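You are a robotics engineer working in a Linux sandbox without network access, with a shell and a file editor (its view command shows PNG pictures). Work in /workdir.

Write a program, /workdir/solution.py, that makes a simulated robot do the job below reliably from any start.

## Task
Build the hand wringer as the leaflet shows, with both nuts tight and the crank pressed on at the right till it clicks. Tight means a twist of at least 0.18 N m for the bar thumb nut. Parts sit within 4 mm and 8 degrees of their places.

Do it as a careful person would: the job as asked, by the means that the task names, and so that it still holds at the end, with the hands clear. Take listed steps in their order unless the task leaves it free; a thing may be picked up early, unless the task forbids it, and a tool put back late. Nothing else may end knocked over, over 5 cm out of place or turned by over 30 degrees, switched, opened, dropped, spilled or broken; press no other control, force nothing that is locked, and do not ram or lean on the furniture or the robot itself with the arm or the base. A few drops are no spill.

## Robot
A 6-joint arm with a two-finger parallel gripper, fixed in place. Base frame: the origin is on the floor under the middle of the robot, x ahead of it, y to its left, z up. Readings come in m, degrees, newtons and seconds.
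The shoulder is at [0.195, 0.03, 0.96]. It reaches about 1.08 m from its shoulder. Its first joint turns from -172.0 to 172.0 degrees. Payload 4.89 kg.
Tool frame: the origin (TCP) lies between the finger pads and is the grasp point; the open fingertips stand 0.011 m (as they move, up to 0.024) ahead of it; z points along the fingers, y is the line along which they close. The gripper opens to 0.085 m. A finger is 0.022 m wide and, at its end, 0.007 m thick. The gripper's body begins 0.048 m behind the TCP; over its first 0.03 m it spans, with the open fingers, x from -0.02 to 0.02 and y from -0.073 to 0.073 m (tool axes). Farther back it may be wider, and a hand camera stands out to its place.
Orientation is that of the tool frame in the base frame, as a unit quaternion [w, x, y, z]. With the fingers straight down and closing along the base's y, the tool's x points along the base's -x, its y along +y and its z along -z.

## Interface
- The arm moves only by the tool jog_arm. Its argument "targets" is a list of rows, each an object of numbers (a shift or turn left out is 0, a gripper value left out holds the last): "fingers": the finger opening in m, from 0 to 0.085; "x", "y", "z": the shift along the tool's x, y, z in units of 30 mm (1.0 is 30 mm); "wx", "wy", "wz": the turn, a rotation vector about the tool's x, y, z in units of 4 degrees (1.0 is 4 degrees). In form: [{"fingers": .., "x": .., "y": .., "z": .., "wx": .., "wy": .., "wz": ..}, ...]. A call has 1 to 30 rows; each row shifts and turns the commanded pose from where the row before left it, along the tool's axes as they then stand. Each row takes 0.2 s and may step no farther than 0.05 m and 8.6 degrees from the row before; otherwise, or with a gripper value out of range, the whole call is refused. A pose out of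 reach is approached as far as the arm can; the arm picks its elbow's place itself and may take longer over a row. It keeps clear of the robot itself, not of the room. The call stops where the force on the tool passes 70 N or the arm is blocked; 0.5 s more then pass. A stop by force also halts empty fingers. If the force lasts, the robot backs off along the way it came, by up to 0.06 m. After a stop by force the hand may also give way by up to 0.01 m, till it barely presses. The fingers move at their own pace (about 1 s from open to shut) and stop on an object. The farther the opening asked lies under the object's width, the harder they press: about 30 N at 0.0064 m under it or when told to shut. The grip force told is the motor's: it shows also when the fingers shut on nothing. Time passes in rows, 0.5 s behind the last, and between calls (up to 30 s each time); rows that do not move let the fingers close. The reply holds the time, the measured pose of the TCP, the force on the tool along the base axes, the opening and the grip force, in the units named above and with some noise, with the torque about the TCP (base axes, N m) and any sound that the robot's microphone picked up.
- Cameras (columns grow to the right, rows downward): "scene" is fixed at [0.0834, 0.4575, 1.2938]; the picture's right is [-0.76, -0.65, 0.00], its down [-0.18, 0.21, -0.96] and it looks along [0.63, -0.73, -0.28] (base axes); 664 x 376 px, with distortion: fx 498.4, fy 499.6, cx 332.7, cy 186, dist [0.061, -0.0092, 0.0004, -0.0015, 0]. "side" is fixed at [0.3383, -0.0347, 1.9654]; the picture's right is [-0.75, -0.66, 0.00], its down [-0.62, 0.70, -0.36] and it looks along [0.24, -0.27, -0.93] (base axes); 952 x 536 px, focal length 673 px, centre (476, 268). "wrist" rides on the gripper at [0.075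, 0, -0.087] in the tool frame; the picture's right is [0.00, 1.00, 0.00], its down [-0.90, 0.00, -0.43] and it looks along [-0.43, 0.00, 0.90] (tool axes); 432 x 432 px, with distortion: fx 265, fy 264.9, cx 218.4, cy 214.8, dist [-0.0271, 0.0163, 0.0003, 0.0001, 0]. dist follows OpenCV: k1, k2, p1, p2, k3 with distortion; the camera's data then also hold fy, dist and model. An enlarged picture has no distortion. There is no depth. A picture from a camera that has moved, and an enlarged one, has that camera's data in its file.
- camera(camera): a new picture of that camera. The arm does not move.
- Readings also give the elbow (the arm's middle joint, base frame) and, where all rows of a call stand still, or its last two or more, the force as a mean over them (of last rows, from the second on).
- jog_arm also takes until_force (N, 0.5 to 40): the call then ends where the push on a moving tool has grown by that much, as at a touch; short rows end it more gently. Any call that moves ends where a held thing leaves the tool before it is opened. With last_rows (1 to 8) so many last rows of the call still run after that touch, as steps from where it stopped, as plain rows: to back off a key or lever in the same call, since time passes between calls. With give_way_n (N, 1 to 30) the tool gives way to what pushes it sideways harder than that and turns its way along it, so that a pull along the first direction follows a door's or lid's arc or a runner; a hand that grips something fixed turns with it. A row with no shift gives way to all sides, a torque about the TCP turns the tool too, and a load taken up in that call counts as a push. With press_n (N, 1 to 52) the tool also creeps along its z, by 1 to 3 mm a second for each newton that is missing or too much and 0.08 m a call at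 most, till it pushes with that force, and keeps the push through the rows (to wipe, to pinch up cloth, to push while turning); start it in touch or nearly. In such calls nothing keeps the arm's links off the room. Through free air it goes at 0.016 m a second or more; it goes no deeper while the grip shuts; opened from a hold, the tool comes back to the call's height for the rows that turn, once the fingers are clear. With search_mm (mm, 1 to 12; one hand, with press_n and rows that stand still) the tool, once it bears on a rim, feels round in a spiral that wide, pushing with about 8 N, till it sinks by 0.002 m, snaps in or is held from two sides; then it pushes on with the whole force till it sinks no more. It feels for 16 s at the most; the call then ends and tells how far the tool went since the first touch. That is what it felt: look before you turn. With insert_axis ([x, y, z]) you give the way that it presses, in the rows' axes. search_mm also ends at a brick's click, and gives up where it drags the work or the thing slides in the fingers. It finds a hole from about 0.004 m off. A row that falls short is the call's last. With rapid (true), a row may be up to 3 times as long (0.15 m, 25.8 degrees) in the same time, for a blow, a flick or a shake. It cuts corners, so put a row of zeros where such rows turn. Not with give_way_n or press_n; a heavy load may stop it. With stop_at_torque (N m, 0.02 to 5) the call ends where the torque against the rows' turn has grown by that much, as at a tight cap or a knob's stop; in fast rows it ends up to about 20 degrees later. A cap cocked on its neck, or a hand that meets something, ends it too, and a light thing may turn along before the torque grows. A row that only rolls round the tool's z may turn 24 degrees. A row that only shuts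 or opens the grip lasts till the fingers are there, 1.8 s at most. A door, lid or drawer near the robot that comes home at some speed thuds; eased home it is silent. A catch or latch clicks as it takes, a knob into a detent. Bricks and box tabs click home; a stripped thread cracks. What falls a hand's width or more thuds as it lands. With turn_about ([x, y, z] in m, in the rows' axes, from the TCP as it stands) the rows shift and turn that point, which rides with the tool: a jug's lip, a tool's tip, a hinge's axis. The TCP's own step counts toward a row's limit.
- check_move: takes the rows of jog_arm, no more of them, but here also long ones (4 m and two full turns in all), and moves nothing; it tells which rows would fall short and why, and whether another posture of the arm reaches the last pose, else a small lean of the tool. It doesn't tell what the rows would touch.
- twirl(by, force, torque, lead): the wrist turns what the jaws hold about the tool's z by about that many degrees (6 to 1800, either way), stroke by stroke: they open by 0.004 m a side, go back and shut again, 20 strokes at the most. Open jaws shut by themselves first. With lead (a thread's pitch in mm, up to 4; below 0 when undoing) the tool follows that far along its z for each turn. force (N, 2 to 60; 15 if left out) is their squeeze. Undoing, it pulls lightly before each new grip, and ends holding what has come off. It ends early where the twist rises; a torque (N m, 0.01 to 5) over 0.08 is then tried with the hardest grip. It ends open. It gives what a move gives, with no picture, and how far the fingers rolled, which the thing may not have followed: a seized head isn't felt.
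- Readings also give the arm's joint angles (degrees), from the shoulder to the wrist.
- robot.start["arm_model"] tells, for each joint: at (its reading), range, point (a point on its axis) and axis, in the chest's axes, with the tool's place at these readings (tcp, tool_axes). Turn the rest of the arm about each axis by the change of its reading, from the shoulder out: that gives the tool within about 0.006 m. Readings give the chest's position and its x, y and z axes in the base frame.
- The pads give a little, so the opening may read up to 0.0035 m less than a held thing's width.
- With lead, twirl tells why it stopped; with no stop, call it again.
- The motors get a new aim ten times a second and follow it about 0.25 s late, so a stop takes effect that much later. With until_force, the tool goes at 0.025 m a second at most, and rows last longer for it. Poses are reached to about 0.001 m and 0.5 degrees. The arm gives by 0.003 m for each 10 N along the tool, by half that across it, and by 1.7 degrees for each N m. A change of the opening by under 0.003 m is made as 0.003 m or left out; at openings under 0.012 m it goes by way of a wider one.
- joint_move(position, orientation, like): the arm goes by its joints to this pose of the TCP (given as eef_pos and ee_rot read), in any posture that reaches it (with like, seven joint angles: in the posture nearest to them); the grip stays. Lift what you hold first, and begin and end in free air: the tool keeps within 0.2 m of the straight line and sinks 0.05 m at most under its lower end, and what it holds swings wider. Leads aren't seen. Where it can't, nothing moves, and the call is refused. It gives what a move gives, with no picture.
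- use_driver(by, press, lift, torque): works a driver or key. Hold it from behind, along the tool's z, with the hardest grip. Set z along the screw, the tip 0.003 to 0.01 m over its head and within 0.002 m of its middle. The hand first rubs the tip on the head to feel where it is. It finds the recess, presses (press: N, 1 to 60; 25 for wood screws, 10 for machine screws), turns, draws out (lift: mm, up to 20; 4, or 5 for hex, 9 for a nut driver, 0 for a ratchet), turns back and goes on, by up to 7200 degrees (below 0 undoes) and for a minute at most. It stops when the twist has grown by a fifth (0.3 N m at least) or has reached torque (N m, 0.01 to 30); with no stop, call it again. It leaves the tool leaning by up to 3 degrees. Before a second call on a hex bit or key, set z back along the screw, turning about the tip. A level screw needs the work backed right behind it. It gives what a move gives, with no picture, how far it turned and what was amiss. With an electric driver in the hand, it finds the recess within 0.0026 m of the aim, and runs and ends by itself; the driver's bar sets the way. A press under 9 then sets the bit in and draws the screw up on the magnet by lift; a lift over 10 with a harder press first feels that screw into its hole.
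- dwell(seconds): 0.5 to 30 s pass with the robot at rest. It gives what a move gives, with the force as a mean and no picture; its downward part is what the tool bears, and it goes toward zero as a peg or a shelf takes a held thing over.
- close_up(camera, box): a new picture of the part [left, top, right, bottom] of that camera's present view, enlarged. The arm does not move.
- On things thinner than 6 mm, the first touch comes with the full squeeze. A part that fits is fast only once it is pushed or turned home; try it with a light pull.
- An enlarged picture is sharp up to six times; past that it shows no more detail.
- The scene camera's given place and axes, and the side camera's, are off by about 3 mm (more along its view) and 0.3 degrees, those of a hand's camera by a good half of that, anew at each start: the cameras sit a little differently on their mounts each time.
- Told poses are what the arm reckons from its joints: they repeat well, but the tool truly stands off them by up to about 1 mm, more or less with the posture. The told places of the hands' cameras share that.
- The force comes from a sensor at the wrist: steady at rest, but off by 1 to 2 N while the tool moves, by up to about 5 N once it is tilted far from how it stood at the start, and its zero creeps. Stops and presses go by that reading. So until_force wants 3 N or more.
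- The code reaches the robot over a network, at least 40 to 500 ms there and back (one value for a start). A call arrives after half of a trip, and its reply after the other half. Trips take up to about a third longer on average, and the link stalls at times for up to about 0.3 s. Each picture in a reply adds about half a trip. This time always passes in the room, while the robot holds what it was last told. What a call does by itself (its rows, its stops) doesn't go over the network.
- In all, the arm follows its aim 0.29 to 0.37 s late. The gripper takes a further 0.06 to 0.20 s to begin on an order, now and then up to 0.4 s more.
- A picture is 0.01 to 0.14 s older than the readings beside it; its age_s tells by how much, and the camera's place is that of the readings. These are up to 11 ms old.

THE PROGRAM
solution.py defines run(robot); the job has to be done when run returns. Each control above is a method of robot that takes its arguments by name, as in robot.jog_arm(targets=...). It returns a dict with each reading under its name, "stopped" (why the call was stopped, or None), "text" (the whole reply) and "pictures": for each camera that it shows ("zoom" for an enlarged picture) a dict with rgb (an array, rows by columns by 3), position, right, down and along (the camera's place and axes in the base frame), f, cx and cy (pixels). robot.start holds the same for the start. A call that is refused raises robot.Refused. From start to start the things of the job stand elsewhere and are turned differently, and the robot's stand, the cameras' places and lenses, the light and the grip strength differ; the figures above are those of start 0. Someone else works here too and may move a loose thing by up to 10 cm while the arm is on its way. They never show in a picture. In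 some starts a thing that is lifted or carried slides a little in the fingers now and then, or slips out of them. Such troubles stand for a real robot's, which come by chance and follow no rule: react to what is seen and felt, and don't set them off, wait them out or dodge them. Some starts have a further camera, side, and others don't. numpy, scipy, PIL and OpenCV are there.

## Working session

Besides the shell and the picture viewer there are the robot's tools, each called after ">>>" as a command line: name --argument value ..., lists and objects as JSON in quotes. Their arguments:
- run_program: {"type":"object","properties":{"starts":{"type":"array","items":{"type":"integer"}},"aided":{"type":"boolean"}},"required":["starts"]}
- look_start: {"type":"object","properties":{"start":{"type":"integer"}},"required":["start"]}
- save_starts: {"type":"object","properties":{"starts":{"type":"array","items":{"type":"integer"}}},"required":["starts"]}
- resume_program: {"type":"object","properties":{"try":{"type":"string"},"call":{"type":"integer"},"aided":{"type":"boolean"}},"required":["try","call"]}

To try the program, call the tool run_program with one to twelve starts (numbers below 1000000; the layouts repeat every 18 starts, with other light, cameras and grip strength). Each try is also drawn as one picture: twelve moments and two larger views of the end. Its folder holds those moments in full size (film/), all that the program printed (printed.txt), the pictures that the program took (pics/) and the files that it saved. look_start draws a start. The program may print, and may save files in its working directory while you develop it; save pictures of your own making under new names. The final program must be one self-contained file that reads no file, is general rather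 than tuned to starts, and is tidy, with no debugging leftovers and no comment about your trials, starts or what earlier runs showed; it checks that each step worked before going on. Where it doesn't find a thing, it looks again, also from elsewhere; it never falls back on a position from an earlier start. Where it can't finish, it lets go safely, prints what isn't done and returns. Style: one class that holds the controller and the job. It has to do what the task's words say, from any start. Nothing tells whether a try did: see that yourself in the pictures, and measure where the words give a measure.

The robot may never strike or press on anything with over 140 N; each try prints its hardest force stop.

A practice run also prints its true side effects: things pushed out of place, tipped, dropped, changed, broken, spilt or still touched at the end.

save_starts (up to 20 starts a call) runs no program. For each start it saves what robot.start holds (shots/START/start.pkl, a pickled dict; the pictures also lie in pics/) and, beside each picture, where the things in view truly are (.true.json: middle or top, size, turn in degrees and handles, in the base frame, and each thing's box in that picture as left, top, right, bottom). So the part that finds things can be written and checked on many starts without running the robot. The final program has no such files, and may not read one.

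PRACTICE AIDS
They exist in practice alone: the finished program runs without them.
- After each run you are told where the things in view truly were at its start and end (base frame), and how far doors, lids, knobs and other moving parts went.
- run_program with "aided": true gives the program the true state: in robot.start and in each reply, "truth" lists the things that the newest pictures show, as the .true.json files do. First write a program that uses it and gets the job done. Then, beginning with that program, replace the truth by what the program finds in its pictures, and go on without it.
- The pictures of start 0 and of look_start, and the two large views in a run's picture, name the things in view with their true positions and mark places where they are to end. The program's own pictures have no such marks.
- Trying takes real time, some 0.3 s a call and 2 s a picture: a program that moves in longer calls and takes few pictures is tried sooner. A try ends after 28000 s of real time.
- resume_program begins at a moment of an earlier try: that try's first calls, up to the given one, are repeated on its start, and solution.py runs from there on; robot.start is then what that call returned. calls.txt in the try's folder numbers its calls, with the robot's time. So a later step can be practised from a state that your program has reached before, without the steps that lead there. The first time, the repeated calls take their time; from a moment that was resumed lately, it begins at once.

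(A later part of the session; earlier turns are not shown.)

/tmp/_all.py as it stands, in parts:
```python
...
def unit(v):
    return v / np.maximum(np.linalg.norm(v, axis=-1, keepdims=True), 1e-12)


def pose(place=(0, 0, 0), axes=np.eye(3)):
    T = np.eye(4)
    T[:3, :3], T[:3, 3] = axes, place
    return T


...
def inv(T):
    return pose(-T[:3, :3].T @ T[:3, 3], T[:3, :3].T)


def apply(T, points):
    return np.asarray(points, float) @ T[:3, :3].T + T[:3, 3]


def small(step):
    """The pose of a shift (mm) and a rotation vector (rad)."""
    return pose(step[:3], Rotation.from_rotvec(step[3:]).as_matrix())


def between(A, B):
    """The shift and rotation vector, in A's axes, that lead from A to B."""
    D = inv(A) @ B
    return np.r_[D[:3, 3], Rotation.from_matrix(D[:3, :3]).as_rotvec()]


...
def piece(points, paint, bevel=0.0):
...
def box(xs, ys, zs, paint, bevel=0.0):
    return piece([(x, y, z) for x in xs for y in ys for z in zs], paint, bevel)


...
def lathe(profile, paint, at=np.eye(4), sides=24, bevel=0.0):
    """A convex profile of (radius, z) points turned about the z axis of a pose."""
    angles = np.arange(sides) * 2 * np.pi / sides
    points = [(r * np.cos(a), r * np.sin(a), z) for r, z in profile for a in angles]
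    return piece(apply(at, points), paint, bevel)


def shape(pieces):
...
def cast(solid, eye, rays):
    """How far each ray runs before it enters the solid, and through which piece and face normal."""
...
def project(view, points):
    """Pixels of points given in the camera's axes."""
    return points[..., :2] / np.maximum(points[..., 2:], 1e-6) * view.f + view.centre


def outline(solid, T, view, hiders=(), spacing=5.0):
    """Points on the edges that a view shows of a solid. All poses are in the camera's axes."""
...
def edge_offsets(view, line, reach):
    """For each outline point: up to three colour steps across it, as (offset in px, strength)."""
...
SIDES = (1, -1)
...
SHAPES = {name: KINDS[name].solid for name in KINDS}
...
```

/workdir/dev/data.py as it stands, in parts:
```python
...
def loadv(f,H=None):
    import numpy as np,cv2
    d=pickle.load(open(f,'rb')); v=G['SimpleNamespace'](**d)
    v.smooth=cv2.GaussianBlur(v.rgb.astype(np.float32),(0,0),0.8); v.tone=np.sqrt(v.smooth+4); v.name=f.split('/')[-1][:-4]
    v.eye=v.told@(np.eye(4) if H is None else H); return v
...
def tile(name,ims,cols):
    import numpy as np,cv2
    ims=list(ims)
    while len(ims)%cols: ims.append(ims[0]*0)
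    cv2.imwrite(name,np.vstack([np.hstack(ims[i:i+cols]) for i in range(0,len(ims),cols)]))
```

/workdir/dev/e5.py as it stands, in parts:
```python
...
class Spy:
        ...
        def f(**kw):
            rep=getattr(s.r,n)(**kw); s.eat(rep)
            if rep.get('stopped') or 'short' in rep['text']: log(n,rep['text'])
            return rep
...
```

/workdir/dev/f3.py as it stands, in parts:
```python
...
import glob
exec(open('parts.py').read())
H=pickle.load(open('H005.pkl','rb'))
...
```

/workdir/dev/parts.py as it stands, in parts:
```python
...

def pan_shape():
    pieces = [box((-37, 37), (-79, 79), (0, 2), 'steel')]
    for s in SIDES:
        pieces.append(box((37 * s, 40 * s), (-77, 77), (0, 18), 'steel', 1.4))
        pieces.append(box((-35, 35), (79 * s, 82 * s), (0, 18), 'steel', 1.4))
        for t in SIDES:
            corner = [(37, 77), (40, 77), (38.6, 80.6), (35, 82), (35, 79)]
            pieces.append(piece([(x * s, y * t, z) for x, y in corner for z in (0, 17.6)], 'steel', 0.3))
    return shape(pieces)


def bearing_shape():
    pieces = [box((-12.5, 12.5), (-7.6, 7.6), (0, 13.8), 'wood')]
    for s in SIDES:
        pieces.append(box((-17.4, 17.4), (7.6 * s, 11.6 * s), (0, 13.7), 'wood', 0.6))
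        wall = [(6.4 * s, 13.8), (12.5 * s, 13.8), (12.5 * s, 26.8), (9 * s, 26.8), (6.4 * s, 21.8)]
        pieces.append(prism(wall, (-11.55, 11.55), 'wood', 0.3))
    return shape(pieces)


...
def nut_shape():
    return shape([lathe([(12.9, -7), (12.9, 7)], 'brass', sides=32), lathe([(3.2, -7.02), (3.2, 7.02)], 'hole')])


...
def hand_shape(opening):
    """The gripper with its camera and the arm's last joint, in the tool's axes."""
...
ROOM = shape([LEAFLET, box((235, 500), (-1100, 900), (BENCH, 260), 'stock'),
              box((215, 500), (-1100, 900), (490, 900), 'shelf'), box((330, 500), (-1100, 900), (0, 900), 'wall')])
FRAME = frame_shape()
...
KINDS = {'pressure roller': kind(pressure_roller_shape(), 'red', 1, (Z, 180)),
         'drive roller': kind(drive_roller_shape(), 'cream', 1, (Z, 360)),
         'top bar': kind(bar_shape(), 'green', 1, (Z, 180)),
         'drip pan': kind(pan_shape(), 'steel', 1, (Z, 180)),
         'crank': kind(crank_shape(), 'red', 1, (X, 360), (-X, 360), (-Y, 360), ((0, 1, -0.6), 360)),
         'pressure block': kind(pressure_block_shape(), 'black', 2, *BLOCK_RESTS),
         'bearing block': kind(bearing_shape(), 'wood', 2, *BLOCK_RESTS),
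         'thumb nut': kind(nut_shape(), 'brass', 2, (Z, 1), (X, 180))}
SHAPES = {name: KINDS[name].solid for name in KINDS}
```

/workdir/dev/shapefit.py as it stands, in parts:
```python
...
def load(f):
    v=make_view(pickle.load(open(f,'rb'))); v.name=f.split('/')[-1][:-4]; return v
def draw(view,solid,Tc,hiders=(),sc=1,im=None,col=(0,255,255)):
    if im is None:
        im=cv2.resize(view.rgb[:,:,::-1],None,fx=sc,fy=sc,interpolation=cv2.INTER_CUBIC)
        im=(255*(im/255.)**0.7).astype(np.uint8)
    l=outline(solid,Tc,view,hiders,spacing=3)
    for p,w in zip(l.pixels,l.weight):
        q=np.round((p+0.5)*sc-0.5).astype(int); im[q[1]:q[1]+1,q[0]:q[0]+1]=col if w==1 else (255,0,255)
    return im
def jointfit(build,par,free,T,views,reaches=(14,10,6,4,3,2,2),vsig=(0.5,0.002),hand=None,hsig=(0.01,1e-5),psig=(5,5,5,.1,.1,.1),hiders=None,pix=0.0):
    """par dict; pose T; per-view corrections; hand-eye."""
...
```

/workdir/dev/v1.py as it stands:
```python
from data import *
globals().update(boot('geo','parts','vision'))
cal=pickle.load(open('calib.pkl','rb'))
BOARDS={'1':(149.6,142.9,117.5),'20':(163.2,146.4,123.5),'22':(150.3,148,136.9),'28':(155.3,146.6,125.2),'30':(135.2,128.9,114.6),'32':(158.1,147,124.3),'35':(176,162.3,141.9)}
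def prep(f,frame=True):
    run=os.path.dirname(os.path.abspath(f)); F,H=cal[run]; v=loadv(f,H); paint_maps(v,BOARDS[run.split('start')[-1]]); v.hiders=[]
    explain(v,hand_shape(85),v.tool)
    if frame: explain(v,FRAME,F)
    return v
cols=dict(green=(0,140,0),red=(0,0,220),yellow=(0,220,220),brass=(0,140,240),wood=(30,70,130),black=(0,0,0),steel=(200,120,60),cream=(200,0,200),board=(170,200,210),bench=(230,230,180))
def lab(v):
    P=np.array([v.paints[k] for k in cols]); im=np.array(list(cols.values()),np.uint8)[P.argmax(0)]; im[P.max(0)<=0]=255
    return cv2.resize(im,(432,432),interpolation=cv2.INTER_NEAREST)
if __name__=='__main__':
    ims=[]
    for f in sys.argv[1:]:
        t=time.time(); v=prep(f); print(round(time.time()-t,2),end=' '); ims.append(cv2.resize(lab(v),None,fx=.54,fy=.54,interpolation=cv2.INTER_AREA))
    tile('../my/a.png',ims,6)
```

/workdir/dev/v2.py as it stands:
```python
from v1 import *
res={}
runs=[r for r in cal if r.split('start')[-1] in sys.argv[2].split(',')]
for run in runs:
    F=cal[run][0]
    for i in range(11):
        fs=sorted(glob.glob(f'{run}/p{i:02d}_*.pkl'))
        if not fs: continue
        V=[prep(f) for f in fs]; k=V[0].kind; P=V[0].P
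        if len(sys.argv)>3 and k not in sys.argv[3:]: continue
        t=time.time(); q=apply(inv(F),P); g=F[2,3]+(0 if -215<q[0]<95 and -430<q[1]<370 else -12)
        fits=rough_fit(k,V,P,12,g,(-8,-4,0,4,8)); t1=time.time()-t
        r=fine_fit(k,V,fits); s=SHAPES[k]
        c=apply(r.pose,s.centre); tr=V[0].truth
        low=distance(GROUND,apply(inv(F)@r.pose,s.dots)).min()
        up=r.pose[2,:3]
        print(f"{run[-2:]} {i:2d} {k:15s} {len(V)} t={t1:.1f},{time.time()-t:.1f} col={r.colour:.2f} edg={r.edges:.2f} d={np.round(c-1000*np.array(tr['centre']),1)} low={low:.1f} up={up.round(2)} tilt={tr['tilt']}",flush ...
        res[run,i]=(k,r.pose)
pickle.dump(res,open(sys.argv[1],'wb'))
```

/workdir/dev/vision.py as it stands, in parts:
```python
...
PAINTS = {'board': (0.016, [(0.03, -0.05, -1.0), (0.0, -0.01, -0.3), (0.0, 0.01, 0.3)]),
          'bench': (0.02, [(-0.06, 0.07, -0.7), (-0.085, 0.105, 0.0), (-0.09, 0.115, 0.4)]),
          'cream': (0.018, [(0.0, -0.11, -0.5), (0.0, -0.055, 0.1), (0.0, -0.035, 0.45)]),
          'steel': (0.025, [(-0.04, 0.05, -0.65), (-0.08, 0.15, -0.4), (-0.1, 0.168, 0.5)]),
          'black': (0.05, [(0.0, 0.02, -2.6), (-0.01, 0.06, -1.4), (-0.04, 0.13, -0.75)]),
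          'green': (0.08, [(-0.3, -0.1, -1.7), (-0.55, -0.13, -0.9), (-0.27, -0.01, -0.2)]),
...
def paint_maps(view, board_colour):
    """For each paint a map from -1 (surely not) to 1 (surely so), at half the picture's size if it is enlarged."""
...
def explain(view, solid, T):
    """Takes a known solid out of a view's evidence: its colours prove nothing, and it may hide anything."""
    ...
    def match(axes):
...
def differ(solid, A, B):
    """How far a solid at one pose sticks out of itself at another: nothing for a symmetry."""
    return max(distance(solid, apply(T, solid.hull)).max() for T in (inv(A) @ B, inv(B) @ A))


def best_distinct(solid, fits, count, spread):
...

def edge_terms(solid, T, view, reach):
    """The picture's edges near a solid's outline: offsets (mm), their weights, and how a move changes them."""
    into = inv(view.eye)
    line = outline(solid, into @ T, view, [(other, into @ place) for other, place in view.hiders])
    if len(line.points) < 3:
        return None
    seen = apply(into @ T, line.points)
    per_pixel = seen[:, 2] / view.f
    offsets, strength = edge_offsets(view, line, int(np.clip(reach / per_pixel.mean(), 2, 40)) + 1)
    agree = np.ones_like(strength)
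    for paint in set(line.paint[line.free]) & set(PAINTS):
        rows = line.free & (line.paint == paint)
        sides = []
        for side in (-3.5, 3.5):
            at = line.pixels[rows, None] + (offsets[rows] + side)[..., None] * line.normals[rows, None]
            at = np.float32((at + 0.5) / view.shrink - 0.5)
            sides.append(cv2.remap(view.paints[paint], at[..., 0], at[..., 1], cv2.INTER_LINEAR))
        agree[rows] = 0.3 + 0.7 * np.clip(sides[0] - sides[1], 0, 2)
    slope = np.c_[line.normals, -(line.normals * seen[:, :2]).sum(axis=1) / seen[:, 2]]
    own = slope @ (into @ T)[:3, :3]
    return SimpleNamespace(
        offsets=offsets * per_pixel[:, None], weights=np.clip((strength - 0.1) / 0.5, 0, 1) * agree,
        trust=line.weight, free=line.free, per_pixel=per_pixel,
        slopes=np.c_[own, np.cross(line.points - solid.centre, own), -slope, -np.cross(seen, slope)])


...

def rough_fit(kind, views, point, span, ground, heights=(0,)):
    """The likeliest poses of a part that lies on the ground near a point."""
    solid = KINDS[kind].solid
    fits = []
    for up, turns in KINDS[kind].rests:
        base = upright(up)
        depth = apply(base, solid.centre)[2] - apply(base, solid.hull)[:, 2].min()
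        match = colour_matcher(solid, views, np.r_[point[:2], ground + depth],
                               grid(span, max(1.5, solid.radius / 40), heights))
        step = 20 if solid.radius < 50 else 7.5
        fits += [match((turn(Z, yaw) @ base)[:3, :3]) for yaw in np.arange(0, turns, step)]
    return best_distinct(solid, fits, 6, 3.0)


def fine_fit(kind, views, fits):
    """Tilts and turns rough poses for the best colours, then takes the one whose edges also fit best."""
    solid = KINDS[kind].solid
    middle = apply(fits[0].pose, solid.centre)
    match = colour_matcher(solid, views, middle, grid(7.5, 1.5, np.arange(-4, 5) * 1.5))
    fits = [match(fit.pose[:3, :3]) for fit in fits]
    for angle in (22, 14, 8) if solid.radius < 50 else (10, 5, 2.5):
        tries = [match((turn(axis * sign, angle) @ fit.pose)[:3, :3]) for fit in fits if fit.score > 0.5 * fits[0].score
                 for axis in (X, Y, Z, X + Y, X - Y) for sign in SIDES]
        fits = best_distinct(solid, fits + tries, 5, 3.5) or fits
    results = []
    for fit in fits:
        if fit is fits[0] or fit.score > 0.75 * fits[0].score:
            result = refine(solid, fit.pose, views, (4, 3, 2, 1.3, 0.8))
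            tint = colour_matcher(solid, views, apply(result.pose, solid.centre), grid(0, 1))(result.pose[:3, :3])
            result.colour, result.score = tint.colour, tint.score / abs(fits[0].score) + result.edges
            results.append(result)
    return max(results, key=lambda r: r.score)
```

View /workdir/my/a.png

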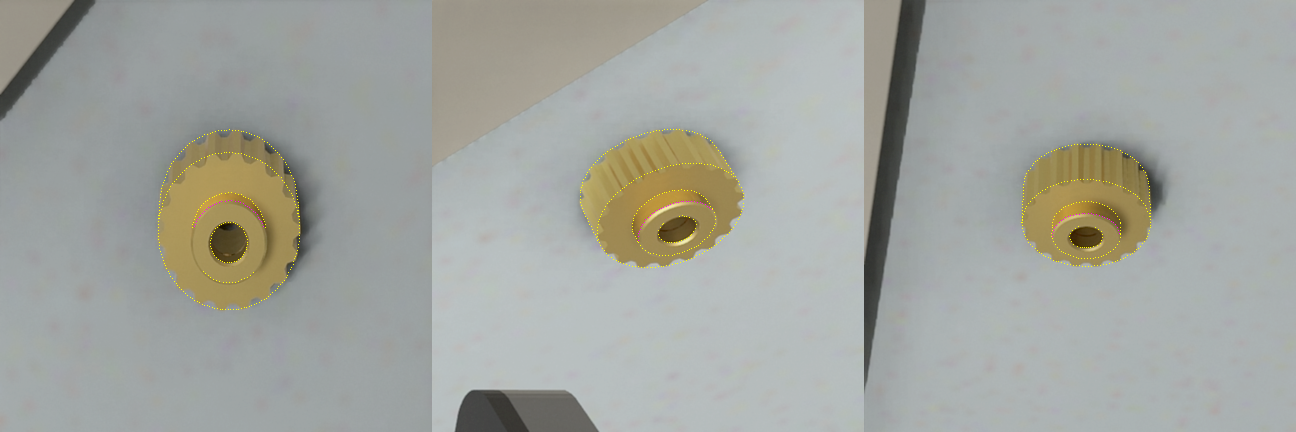

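```bash
cd /workdir/dev; export OMP_NUM_THREADS=1
python - <<'E'
s=open('parts.py').read()
s=s.replace("""    return shape([lathe([(12.9, -7), (12.9, 7)], 'brass', sides=32), lathe([(3.2, -7.02), (3.2, 7.02)], 'hole')])""",
"""    return shape([lathe([(13, -3.2), (13, 6.8)], 'brass', sides=32), lathe([(7, -6.8), (7, -3.2)], 'brass', bevel=0.5),
                  lathe([(3.3, -6.82), (3.3, 6.82)], 'hole')])""")
s=s.replace("(Z, 1), (X, 180))","(Z, 1), (-Z, 1), (X, 360))")
open('parts.py','w').write(s)
s=open('vision.py').read()
a=s.index("def edge_terms"); b=s.index("def rough_fit")
s=s[:a]+'''def edge_terms(solid, T, view, eye, reach):
    """The picture's edges near a solid's outline: offsets (mm), their weights, and how a move changes them."""
    into = inv(eye)
    line = outline(solid, into @ T, view, [(other, into @ place) for other, place in view.hiders])
    seen = apply(into @ T, line.points)
    per_pixel = seen[:, 2] / view.f
    if len(seen) < 3:
        return None
    offsets, strength = edge_offsets(view, line, int(np.clip(reach / per_pixel.mean(), 2, 40)) + 1)
    agree = np.ones_like(strength)
    for paint in set(line.paint[line.free]) & set(PAINTS):
        rows = line.free & (line.paint == paint)
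        sides = []
        for side in (-3.5, 3.5):
            at = line.pixels[rows, None] + (offsets[rows] + side)[..., None] * line.normals[rows, None]
            at = np.float32((at + 0.5) / view.shrink - 0.5)
            sides.append(cv2.remap(view.paints[paint], at[..., 0], at[..., 1], cv2.INTER_LINEAR))
        agree[rows] = 0.3 + 0.7 * np.clip(sides[0] - sides[1], 0, 2)
    slope = np.c_[line.normals, -(line.normals * seen[:, :2]).sum(axis=1) / seen[:, 2]]
    own = slope @ (into @ T)[:3, :3]
    return (offsets * per_pixel[:, None], np.clip((strength - 0.1) / 0.5, 0, 1) * agree, line.weight, per_pixel,
            np.c_[own, np.cross(line.points - solid.centre, own)], -np.c_[slope, np.cross(seen, slope)])


def refine(solid, T, views, reaches, slack=(8, 8, 8, 25, 25, 25), view_slack=(0.3, 0.08), mount_slack=(0, 0)):
    """Moves a pose till the solid's edges lie on the pictures' edges.

    The slacks tell how far (mm, degrees) the pose, each view's eye and the camera's mount may well be off.
    """
    start, middle = T, pose(solid.centre)
    spread = np.r_[slack, np.repeat(np.r_[mount_slack, view_slack * len(views)], 3)].reshape(-1, 2, 3)
    spread = (spread * np.array([[1], [np.radians(1)]])).ravel() + 1e-7
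    moved = np.zeros((2 + len(views), 6))
    for reach in reaches:
        terms = []
        for i, view in enumerate(views):
            term = edge_terms(solid, T, view, view.eye @ small(moved[1]) @ small(moved[2 + i]), reach)
            if term:
                slopes = np.zeros((len(term[0]),) + moved.shape)
                slopes[:, 0], slopes[:, 1], slopes[:, 2 + i] = term[4], term[5], term[5]
                terms.append(term[:4] + (slopes.reshape(len(slopes), -1),))
        if not terms:
            return SimpleNamespace(pose=start, mount=np.eye(4), edges=0.0, count=0)
        offsets, weights, trust, per_pixel, slopes = map(np.concatenate, zip(*terms))
        step = np.zeros(moved.size)
        for share in (0.7, 0.5, 0.4, 0.3, 0.3):
            width = np.maximum(share * reach, 0.6 * per_pixel)[:, None]
            near = weights / (1 + ((offsets - (slopes @ step)[:, None]) / width) ** 2) ** 2
            pick = np.arange(len(near)), near.argmax(axis=1)
            weight = near[pick] * trust / (3 * width[:, 0]) ** 2
            step = np.linalg.solve(slopes.T @ (slopes * weight[:, None]) + np.diag(spread ** -2.0),
                                   slopes.T @ (weight * offsets[pick]) - moved.ravel() / spread ** 2)
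        T = T @ middle @ small(step[:6]) @ inv(middle)
        moved += step.reshape(moved.shape)
        moved[0] = between(start @ middle, T @ middle)
    miss = (offsets - (slopes @ step)[:, None]) / np.maximum(0.35, 1.3 * per_pixel)[:, None]
    hits = (np.minimum(weights * 2, 1) / (1 + miss ** 4)).max(axis=1)
    return SimpleNamespace(pose=T, mount=small(moved[1]), edges=hits @ trust / trust.sum(), count=len(hits))


'''+s[b:]
s=s.replace("""    fits = [match(fit.pose[:3, :3]) for fit in fits]
""","""    fits = resting = sorted((match(fit.pose[:3, :3]) for fit in fits), key=lambda f: -f.score)
""")
s=s.replace("""    for fit in fits:
        if fit is fits[0] or""","""    for fit in fits + [fit for fit in resting[:3] if all(fit is not other for other in fits)]:
        if fit is fits[0] or""")
s=s.replace("""    return best_distinct(solid, fits, 6, 3.0)""","""    return best_distinct(solid, fits, 6, 2.5)""")
s=s.replace("""    return max(results, key=lambda r: r.score)""","""    global LAST; LAST=results
    return max(results, key=lambda r: r.score)""")
open('vision.py','w').write(s)
s=open('v2.py').read()
s=s.replace("""tilt={tr['tilt']}",flush=True)""","""tilt={tr['tilt']}",'margin',round(min([r.score-o.score for o in G['LAST'] if differ(s,r.pose,o.pose)>2.5]+[9]),2),flush=True)""").replace("t={t1:.1f},{time.time()-t:.1f} ","").replace("{k:15s} {len(V)}","{k[:2]+k[-5:]}")
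open('v2.py','w').write(s)
E
python v2.py /tmp/r1.pkl 1,20,22 > /tmp/o1 & python v2.py /tmp/r2.pkl 30,28,32,35 > /tmp/o2; wait; cat /tmp/o1 /tmp/o2 | awk '{gsub(/ +/," ");print}' > /tmp/o; grep nut /tmp/o; grep -v nut /tmp/o | awk '{split($4,c,"=");split($5,e,"="); if (c[2]<0.62||e[2]<0.75||$NF<0.2) print}'
```

```text
t1 0 thb nut col=0.76 edg=0.68 d=[0.2 0.4 1.5] low=0.5 up=[-0. -0. 1.] tilt=0 margin 0.24
t1 2 thb nut col=0.76 edg=0.66 d=[0. 0.6 2. ] low=1.0 up=[0. 0. 1.] tilt=0 margin 0.24
20 1 thb nut col=0.76 edg=0.67 d=[0.7 0.2 0.8] low=0.8 up=[-0.01 0.01 1. ] tilt=0 margin 0.24
20 2 thb nut col=0.75 edg=0.69 d=[1. 0.2 0.6] low=0.6 up=[-0. 0. 1.] tilt=0 margin 0.2
22 1 thb nut col=0.78 edg=0.71 d=[1.4 0.4 0.9] low=0.6 up=[ 0. -0.01 1. ] tilt=0 margin 0.29
22 2 thb nut col=0.71 edg=0.74 d=[0.3 0.5 0.4] low=0.1 up=[ 0. -0.01 -1. ] tilt=180 margin 0.08
28 1 thb nut col=0.76 edg=0.69 d=[ 0.8 1.6 -0.7] low=1.5 up=[-0. 0.01 1. ] tilt=0 margin 0.29
28 2 thb nut col=0.75 edg=0.64 d=[ 0.8 1.2 -0.6] low=1.2 up=[-0. 0.01 1. ] tilt=0 margin 0.26
30 1 thb nut col=0.69 edg=0.72 d=[-0.6 0.4 0.7] low=0.5 up=[ 0. -0. -1.] tilt=180 margin 0.06
30 2 thb nut col=0.73 edg=0.62 d=[0.1 0.4 0.3] low=-0.8 up=[-0.01 0.01 1. ] tilt=0 margin 0.24
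32 1 thb nut col=0.75 edg=0.66 d=[0.4 0.8 1.6] low=1.2 up=[0. 0. 1.] tilt=0 margin 0.21
32 2 thb nut col=0.78 edg=0.66 d=[0.8 0.2 1.1] low=0.7 up=[ 0. -0.01 1. ] tilt=0 margin 0.25
35 1 thb nut col=0.78 edg=0.68 d=[ 0.3 0.3 -0. ] low=0.9 up=[0. 0. 1.] tilt=0 margin 0.28
35 2 thb nut col=0.78 edg=0.67 d=[0.3 0.5 0.4] low=0.9 up=[-0.01 0. 1. ] tilt=0 margin 0.23
t1 1 top bar col=0.81 edg=0.69 d=[-0.2 0.6 2.4] low=0.0 up=[-0. 0. 1.] tilt=0 margin 0.2
t1 5 drp pan col=0.72 edg=0.77 d=[-0.8 0.4 0.5] low=-0.9 up=[-0. -0. 1.] tilt=0 margin 0.57
20 0 top bar col=0.93 edg=0.88 d=[ 1. -0.4 0.3] low=0.8 up=[ 0.27 -0.03 0.96] tilt=16 margin 0.36
20 4 drp pan col=0.77 edg=0.75 d=[ 0.4 -0.3 -0.6] low=-1.0 up=[-0. 0. 1.] tilt=0 margin 0.59
22 0 top bar col=0.90 edg=0.91 d=[1.3 0.9 1.4] low=0.8 up=[-0. -0. 1.] tilt=0 margin 0.4
22 4 drp pan col=0.66 edg=0.72 d=[ 0.6 -0.6 -0.8] low=-1.8 up=[-0. -0.01 1. ] tilt=0 margin 0.07
22 6 prblock col=0.58 edg=0.94 d=[0.6 0.4 0.8] low=0.8 up=[ 0. -0. 1.] tilt=0 margin 9
28 0 top bar col=0.92 edg=0.86 d=[ 1. 1.1 -0.7] low=1.3 up=[-0. -0. 1.] tilt=0 margin 9
28 4 drp pan col=0.73 edg=0.74 d=[ 0.3 0.4 -1.8] low=-1.0 up=[0. 0. 1.] tilt=0 margin 0.17
30 0 top bar col=0.92 edg=0.84 d=[0.1 0.2 0.9] low=-0.8 up=[0. 0. 1.] tilt=0 margin 9
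30 5 drp pan col=0.69 edg=0.73 d=[-1. -0.6 -1.2] low=-2.0 up=[-0.01 0. 1. ] tilt=0 margin 0.53
32 0 top bar col=0.91 edg=0.91 d=[0.3 0.6 1.6] low=0.9 up=[-0.01 -0. 1. ] tilt=0 margin 9
32 4 drp pan col=0.75 edg=0.73 d=[ 0.8 0. -0.9] low=-2.0 up=[0.01 0. 1. ] tilt=0 margin 0.5
35 0 top bar col=0.90 edg=0.90 d=[0.3 0.5 0.7] low=0.9 up=[-0. 0. 1.] tilt=0 margin 9
35 5 drp pan col=0.69 edg=0.73 d=[-0.1 0. -1.1] low=-2.0 up=[0. 0.01 1. ] tilt=0 margin 0.11
```

```bash
cd /workdir/dev; export OMP_NUM_THREADS=1; cat > f5.py <<'E'
from v1 import *
import shapefit
res={}
for f in glob.glob('/tmp/r?.pkl'): res.update(pickle.load(open(f,'rb')))
def build(p):
    a,b,h,t=p['a'],p['b'],p['h'],p['t']
    pieces = [box((-a+t, a-t), (-b+t, b-t), (0, p['f']), 'steel')]
    for s in SIDES:
        pieces.append(box(((a-t) * s, a * s), (-b+3, b-3), (0, h), 'steel', 1.0))
        pieces.append(box((-a+3, a-3), ((b-t) * s, b * s), (0, h), 'steel', 1.0))
    return shape(pieces)
ims=[]
for s,i in (('30',5),('32',4),('35',5)):
    run=[r for r in cal if r.endswith('start'+s)][0]; V=[prep(f) for f in sorted(glob.glob(run+f'/p{i:02d}_*.pkl'))]
    for v in V: v.told=v.eye
    T=res[run,i][1]; T[2,3]=cal[run][0][2,3]
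    par,T,H,D=shapefit.jointfit(build,dict(a=40,b=82,h=18,t=3,f=2),['a','b','h','t','f'],T,V,reaches=(4,3,2,2),vsig=(0.3,0.001),psig=(3,3,1,.01,.01,.01))
    print(cal[run][0][2,3])
    if s=='32':
        for v,d in zip(V,D):
            v.eye=v.told@small(d); im=draw(v,[(SHAPES['drip pan'],res[run,i][1])],3); c=(3*project(v,apply(inv(v.eye)@T,(25,65,5)))).astype(int).clip(230,1060); ims.append(im[c[1]-230:c[1]+230,c[0]-230:c[0]+230])
tile('../my/a.png',ims,3)
E
python f5.py
```

```text
{'a': '39.68±0.09', 'b': '81.58±0.15', 'h': '18.08±0.26', 't': '2.40±0.10', 'f': '1.50±0.29'}
pose [ 444.08 -350.4   891.04] [-0.    0.11  3.17]
[('p05_0', 704, 0.66), ('p05_1', 646, 0.83), ('p05_2', 621, 0.72)]
891.8008149295579
{'a': '39.66±0.09', 'b': '81.85±0.16', 'h': '17.31±0.24', 't': '3.67±0.11', 'f': '2.38±0.28'}
pose [ 346.31 -299.42  891.82] [ 0.09 -1.46  3.12]
[('p04_0', 679, 0.56), ('p04_1', 580, 0.5), ('p04_2', 627, 0.69)]
892.7182903567118
{'a': '39.50±0.09', 'b': '81.82±0.15', 'h': '18.23±0.20', 't': '3.08±0.11', 'f': '2.80±0.27'}
pose [ 377.28 -269.64  890.77] [ 0.28 -0.64 -2.63]
[('p05_0', 686, 0.47), ('p05_1', 598, 0.6), ('p05_2', 647, 0.84)]
891.6603273038405
```

View /workdir/my/a.png

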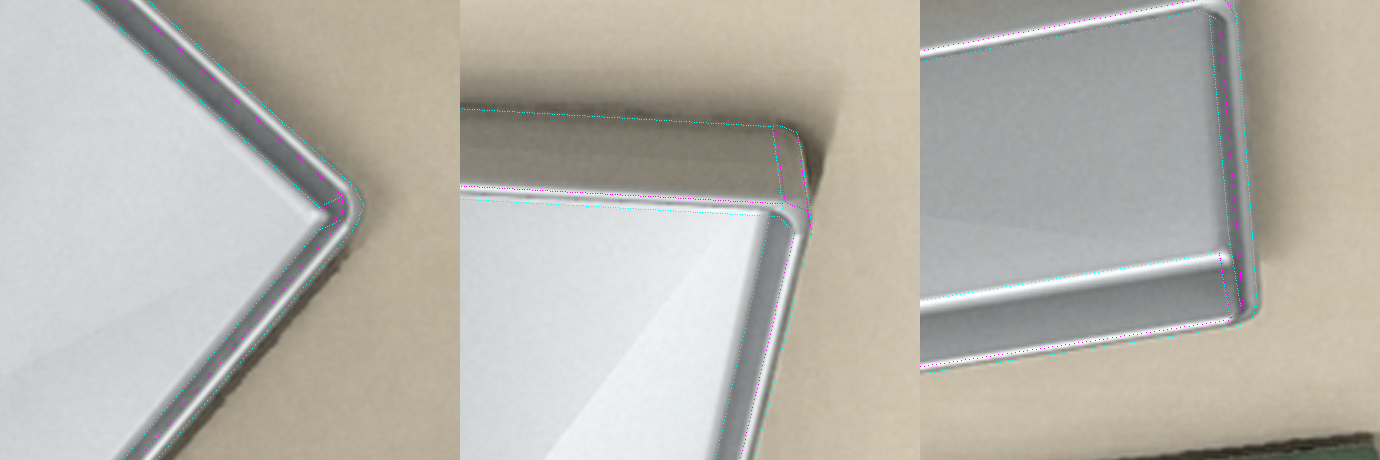

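```bash
cd /workdir/dev; export OMP_NUM_THREADS=1; python - <<'E'
s=open('parts.py').read()
a=s.index("def pan_shape"); b=s.index("def bearing_shape")
s=s[:a]+'''def pan_shape():
    pieces = [box((-37.5, 37.5), (-79.5, 79.5), (0, 2.2), 'steel')]
    for s in SIDES:
        pieces.append(box((37.5 * s, 39.9 * s), (-78, 78), (0, 18), 'steel', 1.1))
        pieces.append(box((-36, 36), (79.5 * s, 81.9 * s), (0, 18), 'steel', 1.1))
        for t in SIDES:
            corner = [(37.5, 78), (39.9, 78), (38.8, 80.8), (36, 81.9), (36, 79.5)]
            pieces.append(piece([(x * s, y * t, z) for x, y in corner for z in (0, 17.7)], 'steel', 0.3))
    return shape(pieces)


'''+s[b:]
open('parts.py','w').write(s)
s=open('vision.py').read()
s=s.replace("edges=hits @ trust / trust.sum(), count=len(hits))","edges=hits @ trust / trust.sum(), count=trust.sum())")
s=s.replace("""            result.colour, result.score = tint.colour, tint.score / abs(fits[0].score) + result.edges
            results.append(result)
""","""            results.append(result)
            result.colour = tint.colour
            result.score = tint.score / abs(fits[0].score) + (result.edges - 0.3) * result.count / (results[0].count + 1)
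""")
s=s.replace('''def rough_fit(kind, views, point, span, ground, heights=(0,)):
    """The likeliest poses of a part that lies on the ground near a point."""
    solid = KINDS[kind].solid
    fits = []
    for up, turns in KINDS[kind].rests:
''','''def rough_fit(solid, rests, views, point, span, heights=(0,)):
    """The likeliest poses of a solid that rests near a point of the ground."""
    fits = []
    for up, turns in rests:
''').replace("np.r_[point[:2], ground + depth]","point + depth * Z")
s=s.replace("def fine_fit(kind, views, fits):","def fine_fit(solid, views, fits):").replace("""    solid = KINDS[kind].solid
    middle = apply(fits""","""    middle = apply(fits""")
s+='''

def blobs(view, paint, level, least_area):
    """Where the patches of a paint lie, taken to be at a level, if they cover at least an area (mm^2)."""
    mask = cv2.morphologyEx(np.uint8(view.paints[paint] > 0.3), cv2.MORPH_OPEN, np.ones((2, 2), np.uint8))
    _, _, stats, middles = cv2.connectedComponentsWithStats(mask)
    points = []
    for area, middle in zip(stats[1:, 4], middles[1:]):
        ray = view.eye[:3, :3] @ np.r_[((middle + 0.5) * view.shrink - 0.5 - view.centre) / view.f, 1]
        depth = (level - view.eye[2, 3]) / min(ray[2], -1e-3)
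        if ray[2] < -0.3 and area * (view.shrink * depth / view.f) ** 2 > least_area:
            points.append(view.eye[:3, 3] + depth * ray)
    return points


def shows(view, point):
    """Whether a point lies within a view with nothing known in front of it."""
    seen = apply(inv(view.eye), point)
    pixel = project(view, seen)
    return (seen[2] > 30 and (pixel > 5).all() and (pixel < view.size - 5).all()
            and all(cast(solid, apply(inv(T), view.eye[:3, 3]), unit(point - view.eye[:3, 3])[None] @ T[:3, :3])[0][0]
                    > np.linalg.norm(seen) - 5 for solid, T in view.hiders))


def scattered(points, spacing):
    """The points thinned out to a spacing."""
    kept = []
    for point in points:
        if all(np.linalg.norm(point - other) > spacing for other in kept):
            kept.append(point)
    return kept
'''
open('vision.py','w').write(s)
s=open('v2.py').read()
s=s.replace("fits=rough_fit(k,V,P,12,g,(-8,-4,0,4,8))","fits=rough_fit(SHAPES[k],KINDS[k].rests,V,np.r_[P[:2],g],12,(-8,-4,0,4,8))").replace("fine_fit(k,V","fine_fit(SHAPES[k],V")
open('v2.py','w').write(s)
E
cat > v4.py <<'E'
from v1 import *
names={'bar thumb nut':'thumb nut','wringer crank':'crank'}
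for run,(F,H) in cal.items():
    if run.split('start')[-1] not in sys.argv[1].split(','): continue
    t=time.time()
    V=[]
    for f in sorted(glob.glob(run+'/look*.pkl')):
        v=loadv(f); paint_maps(v,(155,146,126)); v.hiders=[]; explain(v,hand_shape(85),v.tool); V.append(v)
    fits=[]
    for p in scattered([p for v in V for p in blobs(v,'green',910,6000)],40):
        fits+=rough_fit(FRAME,[(Z,180)],V,np.r_[p[:2],895],60,np.arange(-60,61,6))[:1]
    b=max(fits,key=lambda f:f.score); r=refine(FRAME,b.pose,V,(8,5,3,2),slack=(10,10,10,0.3,0.3,5),view_slack=(1.5,0.2))
    print(run[-2:],len(fits),'frame',round(b.colour,2),between(F,b.pose)[:3].round(1),between(F,r.pose)[:3].round(1),round(r.edges,2),round(time.time()-t,1))
    V=[prep(f) for f in sorted(glob.glob(run+'/over*.pkl'))]
    truth=pickle.load(open(run+'/truth.pkl','rb')); out=[]
    for k,K in KINDS.items():
        s=K.solid; seeds=[]
        for v in V:
            for p in blobs(v,K.paint,F[2,3]+12,0.2*s.radius**2):
                q=apply(inv(F),p)
                if -255<q[0]<235 and -640<q[1]<520 and cast(ROOM,apply(inv(F),v.eye[:3,3]),unit(p-v.eye[:3,3])[None]@F[:3,:3])[0][0]>np.linalg.norm(p-v.eye[:3,3]): seeds.append(p)
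        fits=[]
        for p in scattered(seeds,0.5*s.radius):
            W=[v for v in V if shows(v,p)]
            q=apply(inv(F),p); g=F[2,3]+(0 if -215<q[0]<95 and -430<q[1]<370 else -12)
            if W: fits+=rough_fit(s,K.rests,W,np.r_[p[:2],g],0.5*s.radius+4,(-4,0,4))[:1]
        fits.sort(key=lambda f:-f.colour); got=[]
        for f in fits:
            c=apply(f.pose,s.centre)
            if all(np.linalg.norm(c-apply(g.pose,s.centre))>0.9*s.radius for g in got): got.append(f)
        for i,f in enumerate(got[:K.count+1]):
            c=apply(f.pose,s.centre); d=min(np.linalg.norm(c-1000*np.array(x['centre'])) for x in truth if names.get(x['name'],x['name'])==k)
            out.append(f"{k[:2]}{k[-2:]}{'*' if i>=K.count else ''}:{f.colour:.2f}/{d:.0f}")
            if i<K.count:
                for v in V: explain(v,s,f.pose)
    print('  ',' '.join(out),round(time.time()-t,1),flush=True)
E
python v4.py 1,20,22 > /tmp/o1 & python v4.py 30,28,32,35 > /tmp/o2; wait; cat /tmp/o1 /tmp/o2;  python v2.py /tmp/r1.pkl 1,20,22 'thumb nut' 'drip pan' > /tmp/o1 & python v2.py /tmp/r2.pkl 30,28,32,35 'thumb nut' 'drip pan'> /tmp/o2; wait; cat /tmp/o1 /tmp/o2 | grep -E "pan|=180"
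```

```text
t1 6 frame 0.59 [-7.7  2.3  5. ] [-1.6 -0.1 -5.5] 0.91 1.2
   prer:0.78/4 drer:0.66/2 toar:0.64/5 dran:0.76/2 crnk:0.54/2 prck:0.19/1 prck:0.14/6 prck*:0.10/270 beck:0.84/5 beck:0.69/3 beck*:0.13/167 thut:0.74/5 thut:0.62/5 thut*:0.26/464 5.1
20 3 frame 0.79 [1.8 0.  5.9] [ 2.3  0.4 -1.1] 0.85 0.7
   prer:0.78/1 drer:0.71/2 toar:0.77/8 dran:0.65/4 crnk:0.60/1 prck:0.15/4 prck:0.06/221 prck*:0.05/135 beck:0.84/1 beck:0.77/1 beck*:0.15/293 thut:0.78/4 thut:0.60/4 thut*:-0.33/375 5.3
22 2 frame 0.75 [-0.8 -0.7 -0.2] [-0.7  0.3  1.2] 0.87 0.5
   prer:0.79/5 drer:0.67/5 toar:0.89/6 dran:0.59/0 crnk:0.54/3 prck:0.38/4 prck:0.20/2 prck*:0.07/240 beck:0.87/5 beck:0.79/5 beck*:0.14/186 thut:0.70/4 thut:0.52/5 4.1
28 3 frame 0.82 [-2.4 -0.   1. ] [ 0.5  0.7 -2. ] 0.88 0.7
   prer:0.79/6 drer:0.66/2 toar:0.91/3 dran:0.73/1 crnk:0.57/1 prck:0.40/4 prck:0.32/710 prck*:0.23/3 beck:0.86/4 beck:0.71/4 beck*:0.15/167 thut:0.76/3 thut:0.63/1 thut*:-0.30/424 5.3
30 3 frame 0.75 [ 3.6  1.5 -5.8] [ 2.   1.3 -5.7] 0.87 0.7
   prer:0.77/2 drer:0.67/1 toar:0.88/1 dran:0.72/4 crnk:0.69/1 prck:0.33/2 prck:0.27/405 prck*:0.14/2 beck:0.86/4 beck:0.82/1 beck*:0.14/185 thut:0.72/4 thut:0.49/5 thut*:0.24/149 5.2
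32 4 frame 0.81 [-3.6 -1.5  5.3] [-0.6  0.2 -1.3] 0.87 0.9
   prer:0.78/5 drer:0.68/4 toar:0.81/5 dran:0.77/5 crnk:0.62/5 prck:0.21/5 prck:0.20/358 prck*:0.10/2 beck:0.88/5 beck:0.85/1 beck*:0.16/186 thut:0.66/6 thut:0.51/4 thut*:-0.24/496 4.3
35 3 frame 0.79 [-1.2 -0.9  0.3] [ 1.5 -1.1 -4. ] 0.86 0.7
   prer:0.78/5 drer:0.68/2 toar:0.83/4 dran:0.58/4 crnk:0.69/3 prck:0.31/1 prck:0.06/231 prck*:0.04/189 beck:0.86/0 beck:0.80/4 beck*:0.14/185 thut:0.67/4 thut:0.57/2 thut*:0.04/167 4.9
t1  5 drp pan col=0.74 edg=0.75 d=[-0.2  0.8 -0.3] low=-1.7 up=[0. 0. 1.] tilt=0 margin 0.54
20  4 drp pan col=0.77 edg=0.77 d=[ 0.6  0.  -0.9] low=-1.7 up=[0. 0. 1.] tilt=0 margin 0.59
22  2 thb nut col=0.71 edg=0.74 d=[0.3 0.5 0.4] low=0.1 up=[ 0.   -0.01 -1.  ] tilt=180 margin 0.17
22  4 drp pan col=0.66 edg=0.73 d=[ 0.2 -0.4 -0.6] low=-1.6 up=[ 0.   -0.01  1.  ] tilt=0 margin 0.24
28  4 drp pan col=0.74 edg=0.71 d=[ 0.4  0.4 -2. ] low=-1.5 up=[-0.01  0.01  1.  ] tilt=0 margin 0.01
30  1 thb nut col=0.69 edg=0.72 d=[-0.6  0.4  0.7] low=0.5 up=[ 0. -0. -1.] tilt=180 margin 0.2
30  5 drp pan col=0.69 edg=0.72 d=[-0.9 -0.6 -1.9] low=-2.9 up=[-0.01  0.    1.  ] tilt=0 margin 0.51
32  4 drp pan col=0.75 edg=0.73 d=[ 0.8  0.1 -1.2] low=-2.1 up=[-0. -0.  1.] tilt=0 margin 0.49
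35  5 drp pan col=0.69 edg=0.72 d=[ 0.1  0.3 -1.5] low=-2.1 up=[0.   0.01 1.  ] tilt=0 margin 0.16
```

```bash
cd /workdir/dev; export OMP_NUM_THREADS=1; cat > v5.py <<'E'
from v1 import *
ims=[]
for s in ('1','20','32','35'):
    run=[r for r in cal if r.endswith('start'+s)][0]
    for x in pickle.load(open(run+'/truth.pkl','rb')):
        if x['name']!='pressure block': continue
        P=1000*np.array(x['centre']); n=0
        for f in sorted(glob.glob(run+'/over*.pkl')):
            v=prep(f)
            if shows(v,P) and n<1:
                n+=1; c=project(v,apply(inv(v.eye),P)).astype(int).clip(28,404); w=(slice(c[1]-28,c[1]+28),slice(c[0]-28,c[0]+28))
                b=np.uint8(127+127*v.paints['black'])
                ims.append(np.vstack([cv2.resize(a[w],None,fx=3,fy=3,interpolation=0) for a in (v.rgb[...,::-1],lab(v),np.dstack([b]*3))]))
tile('../my/a.png',ims,8)
E
python v5.py
```

```text
(no output)
```

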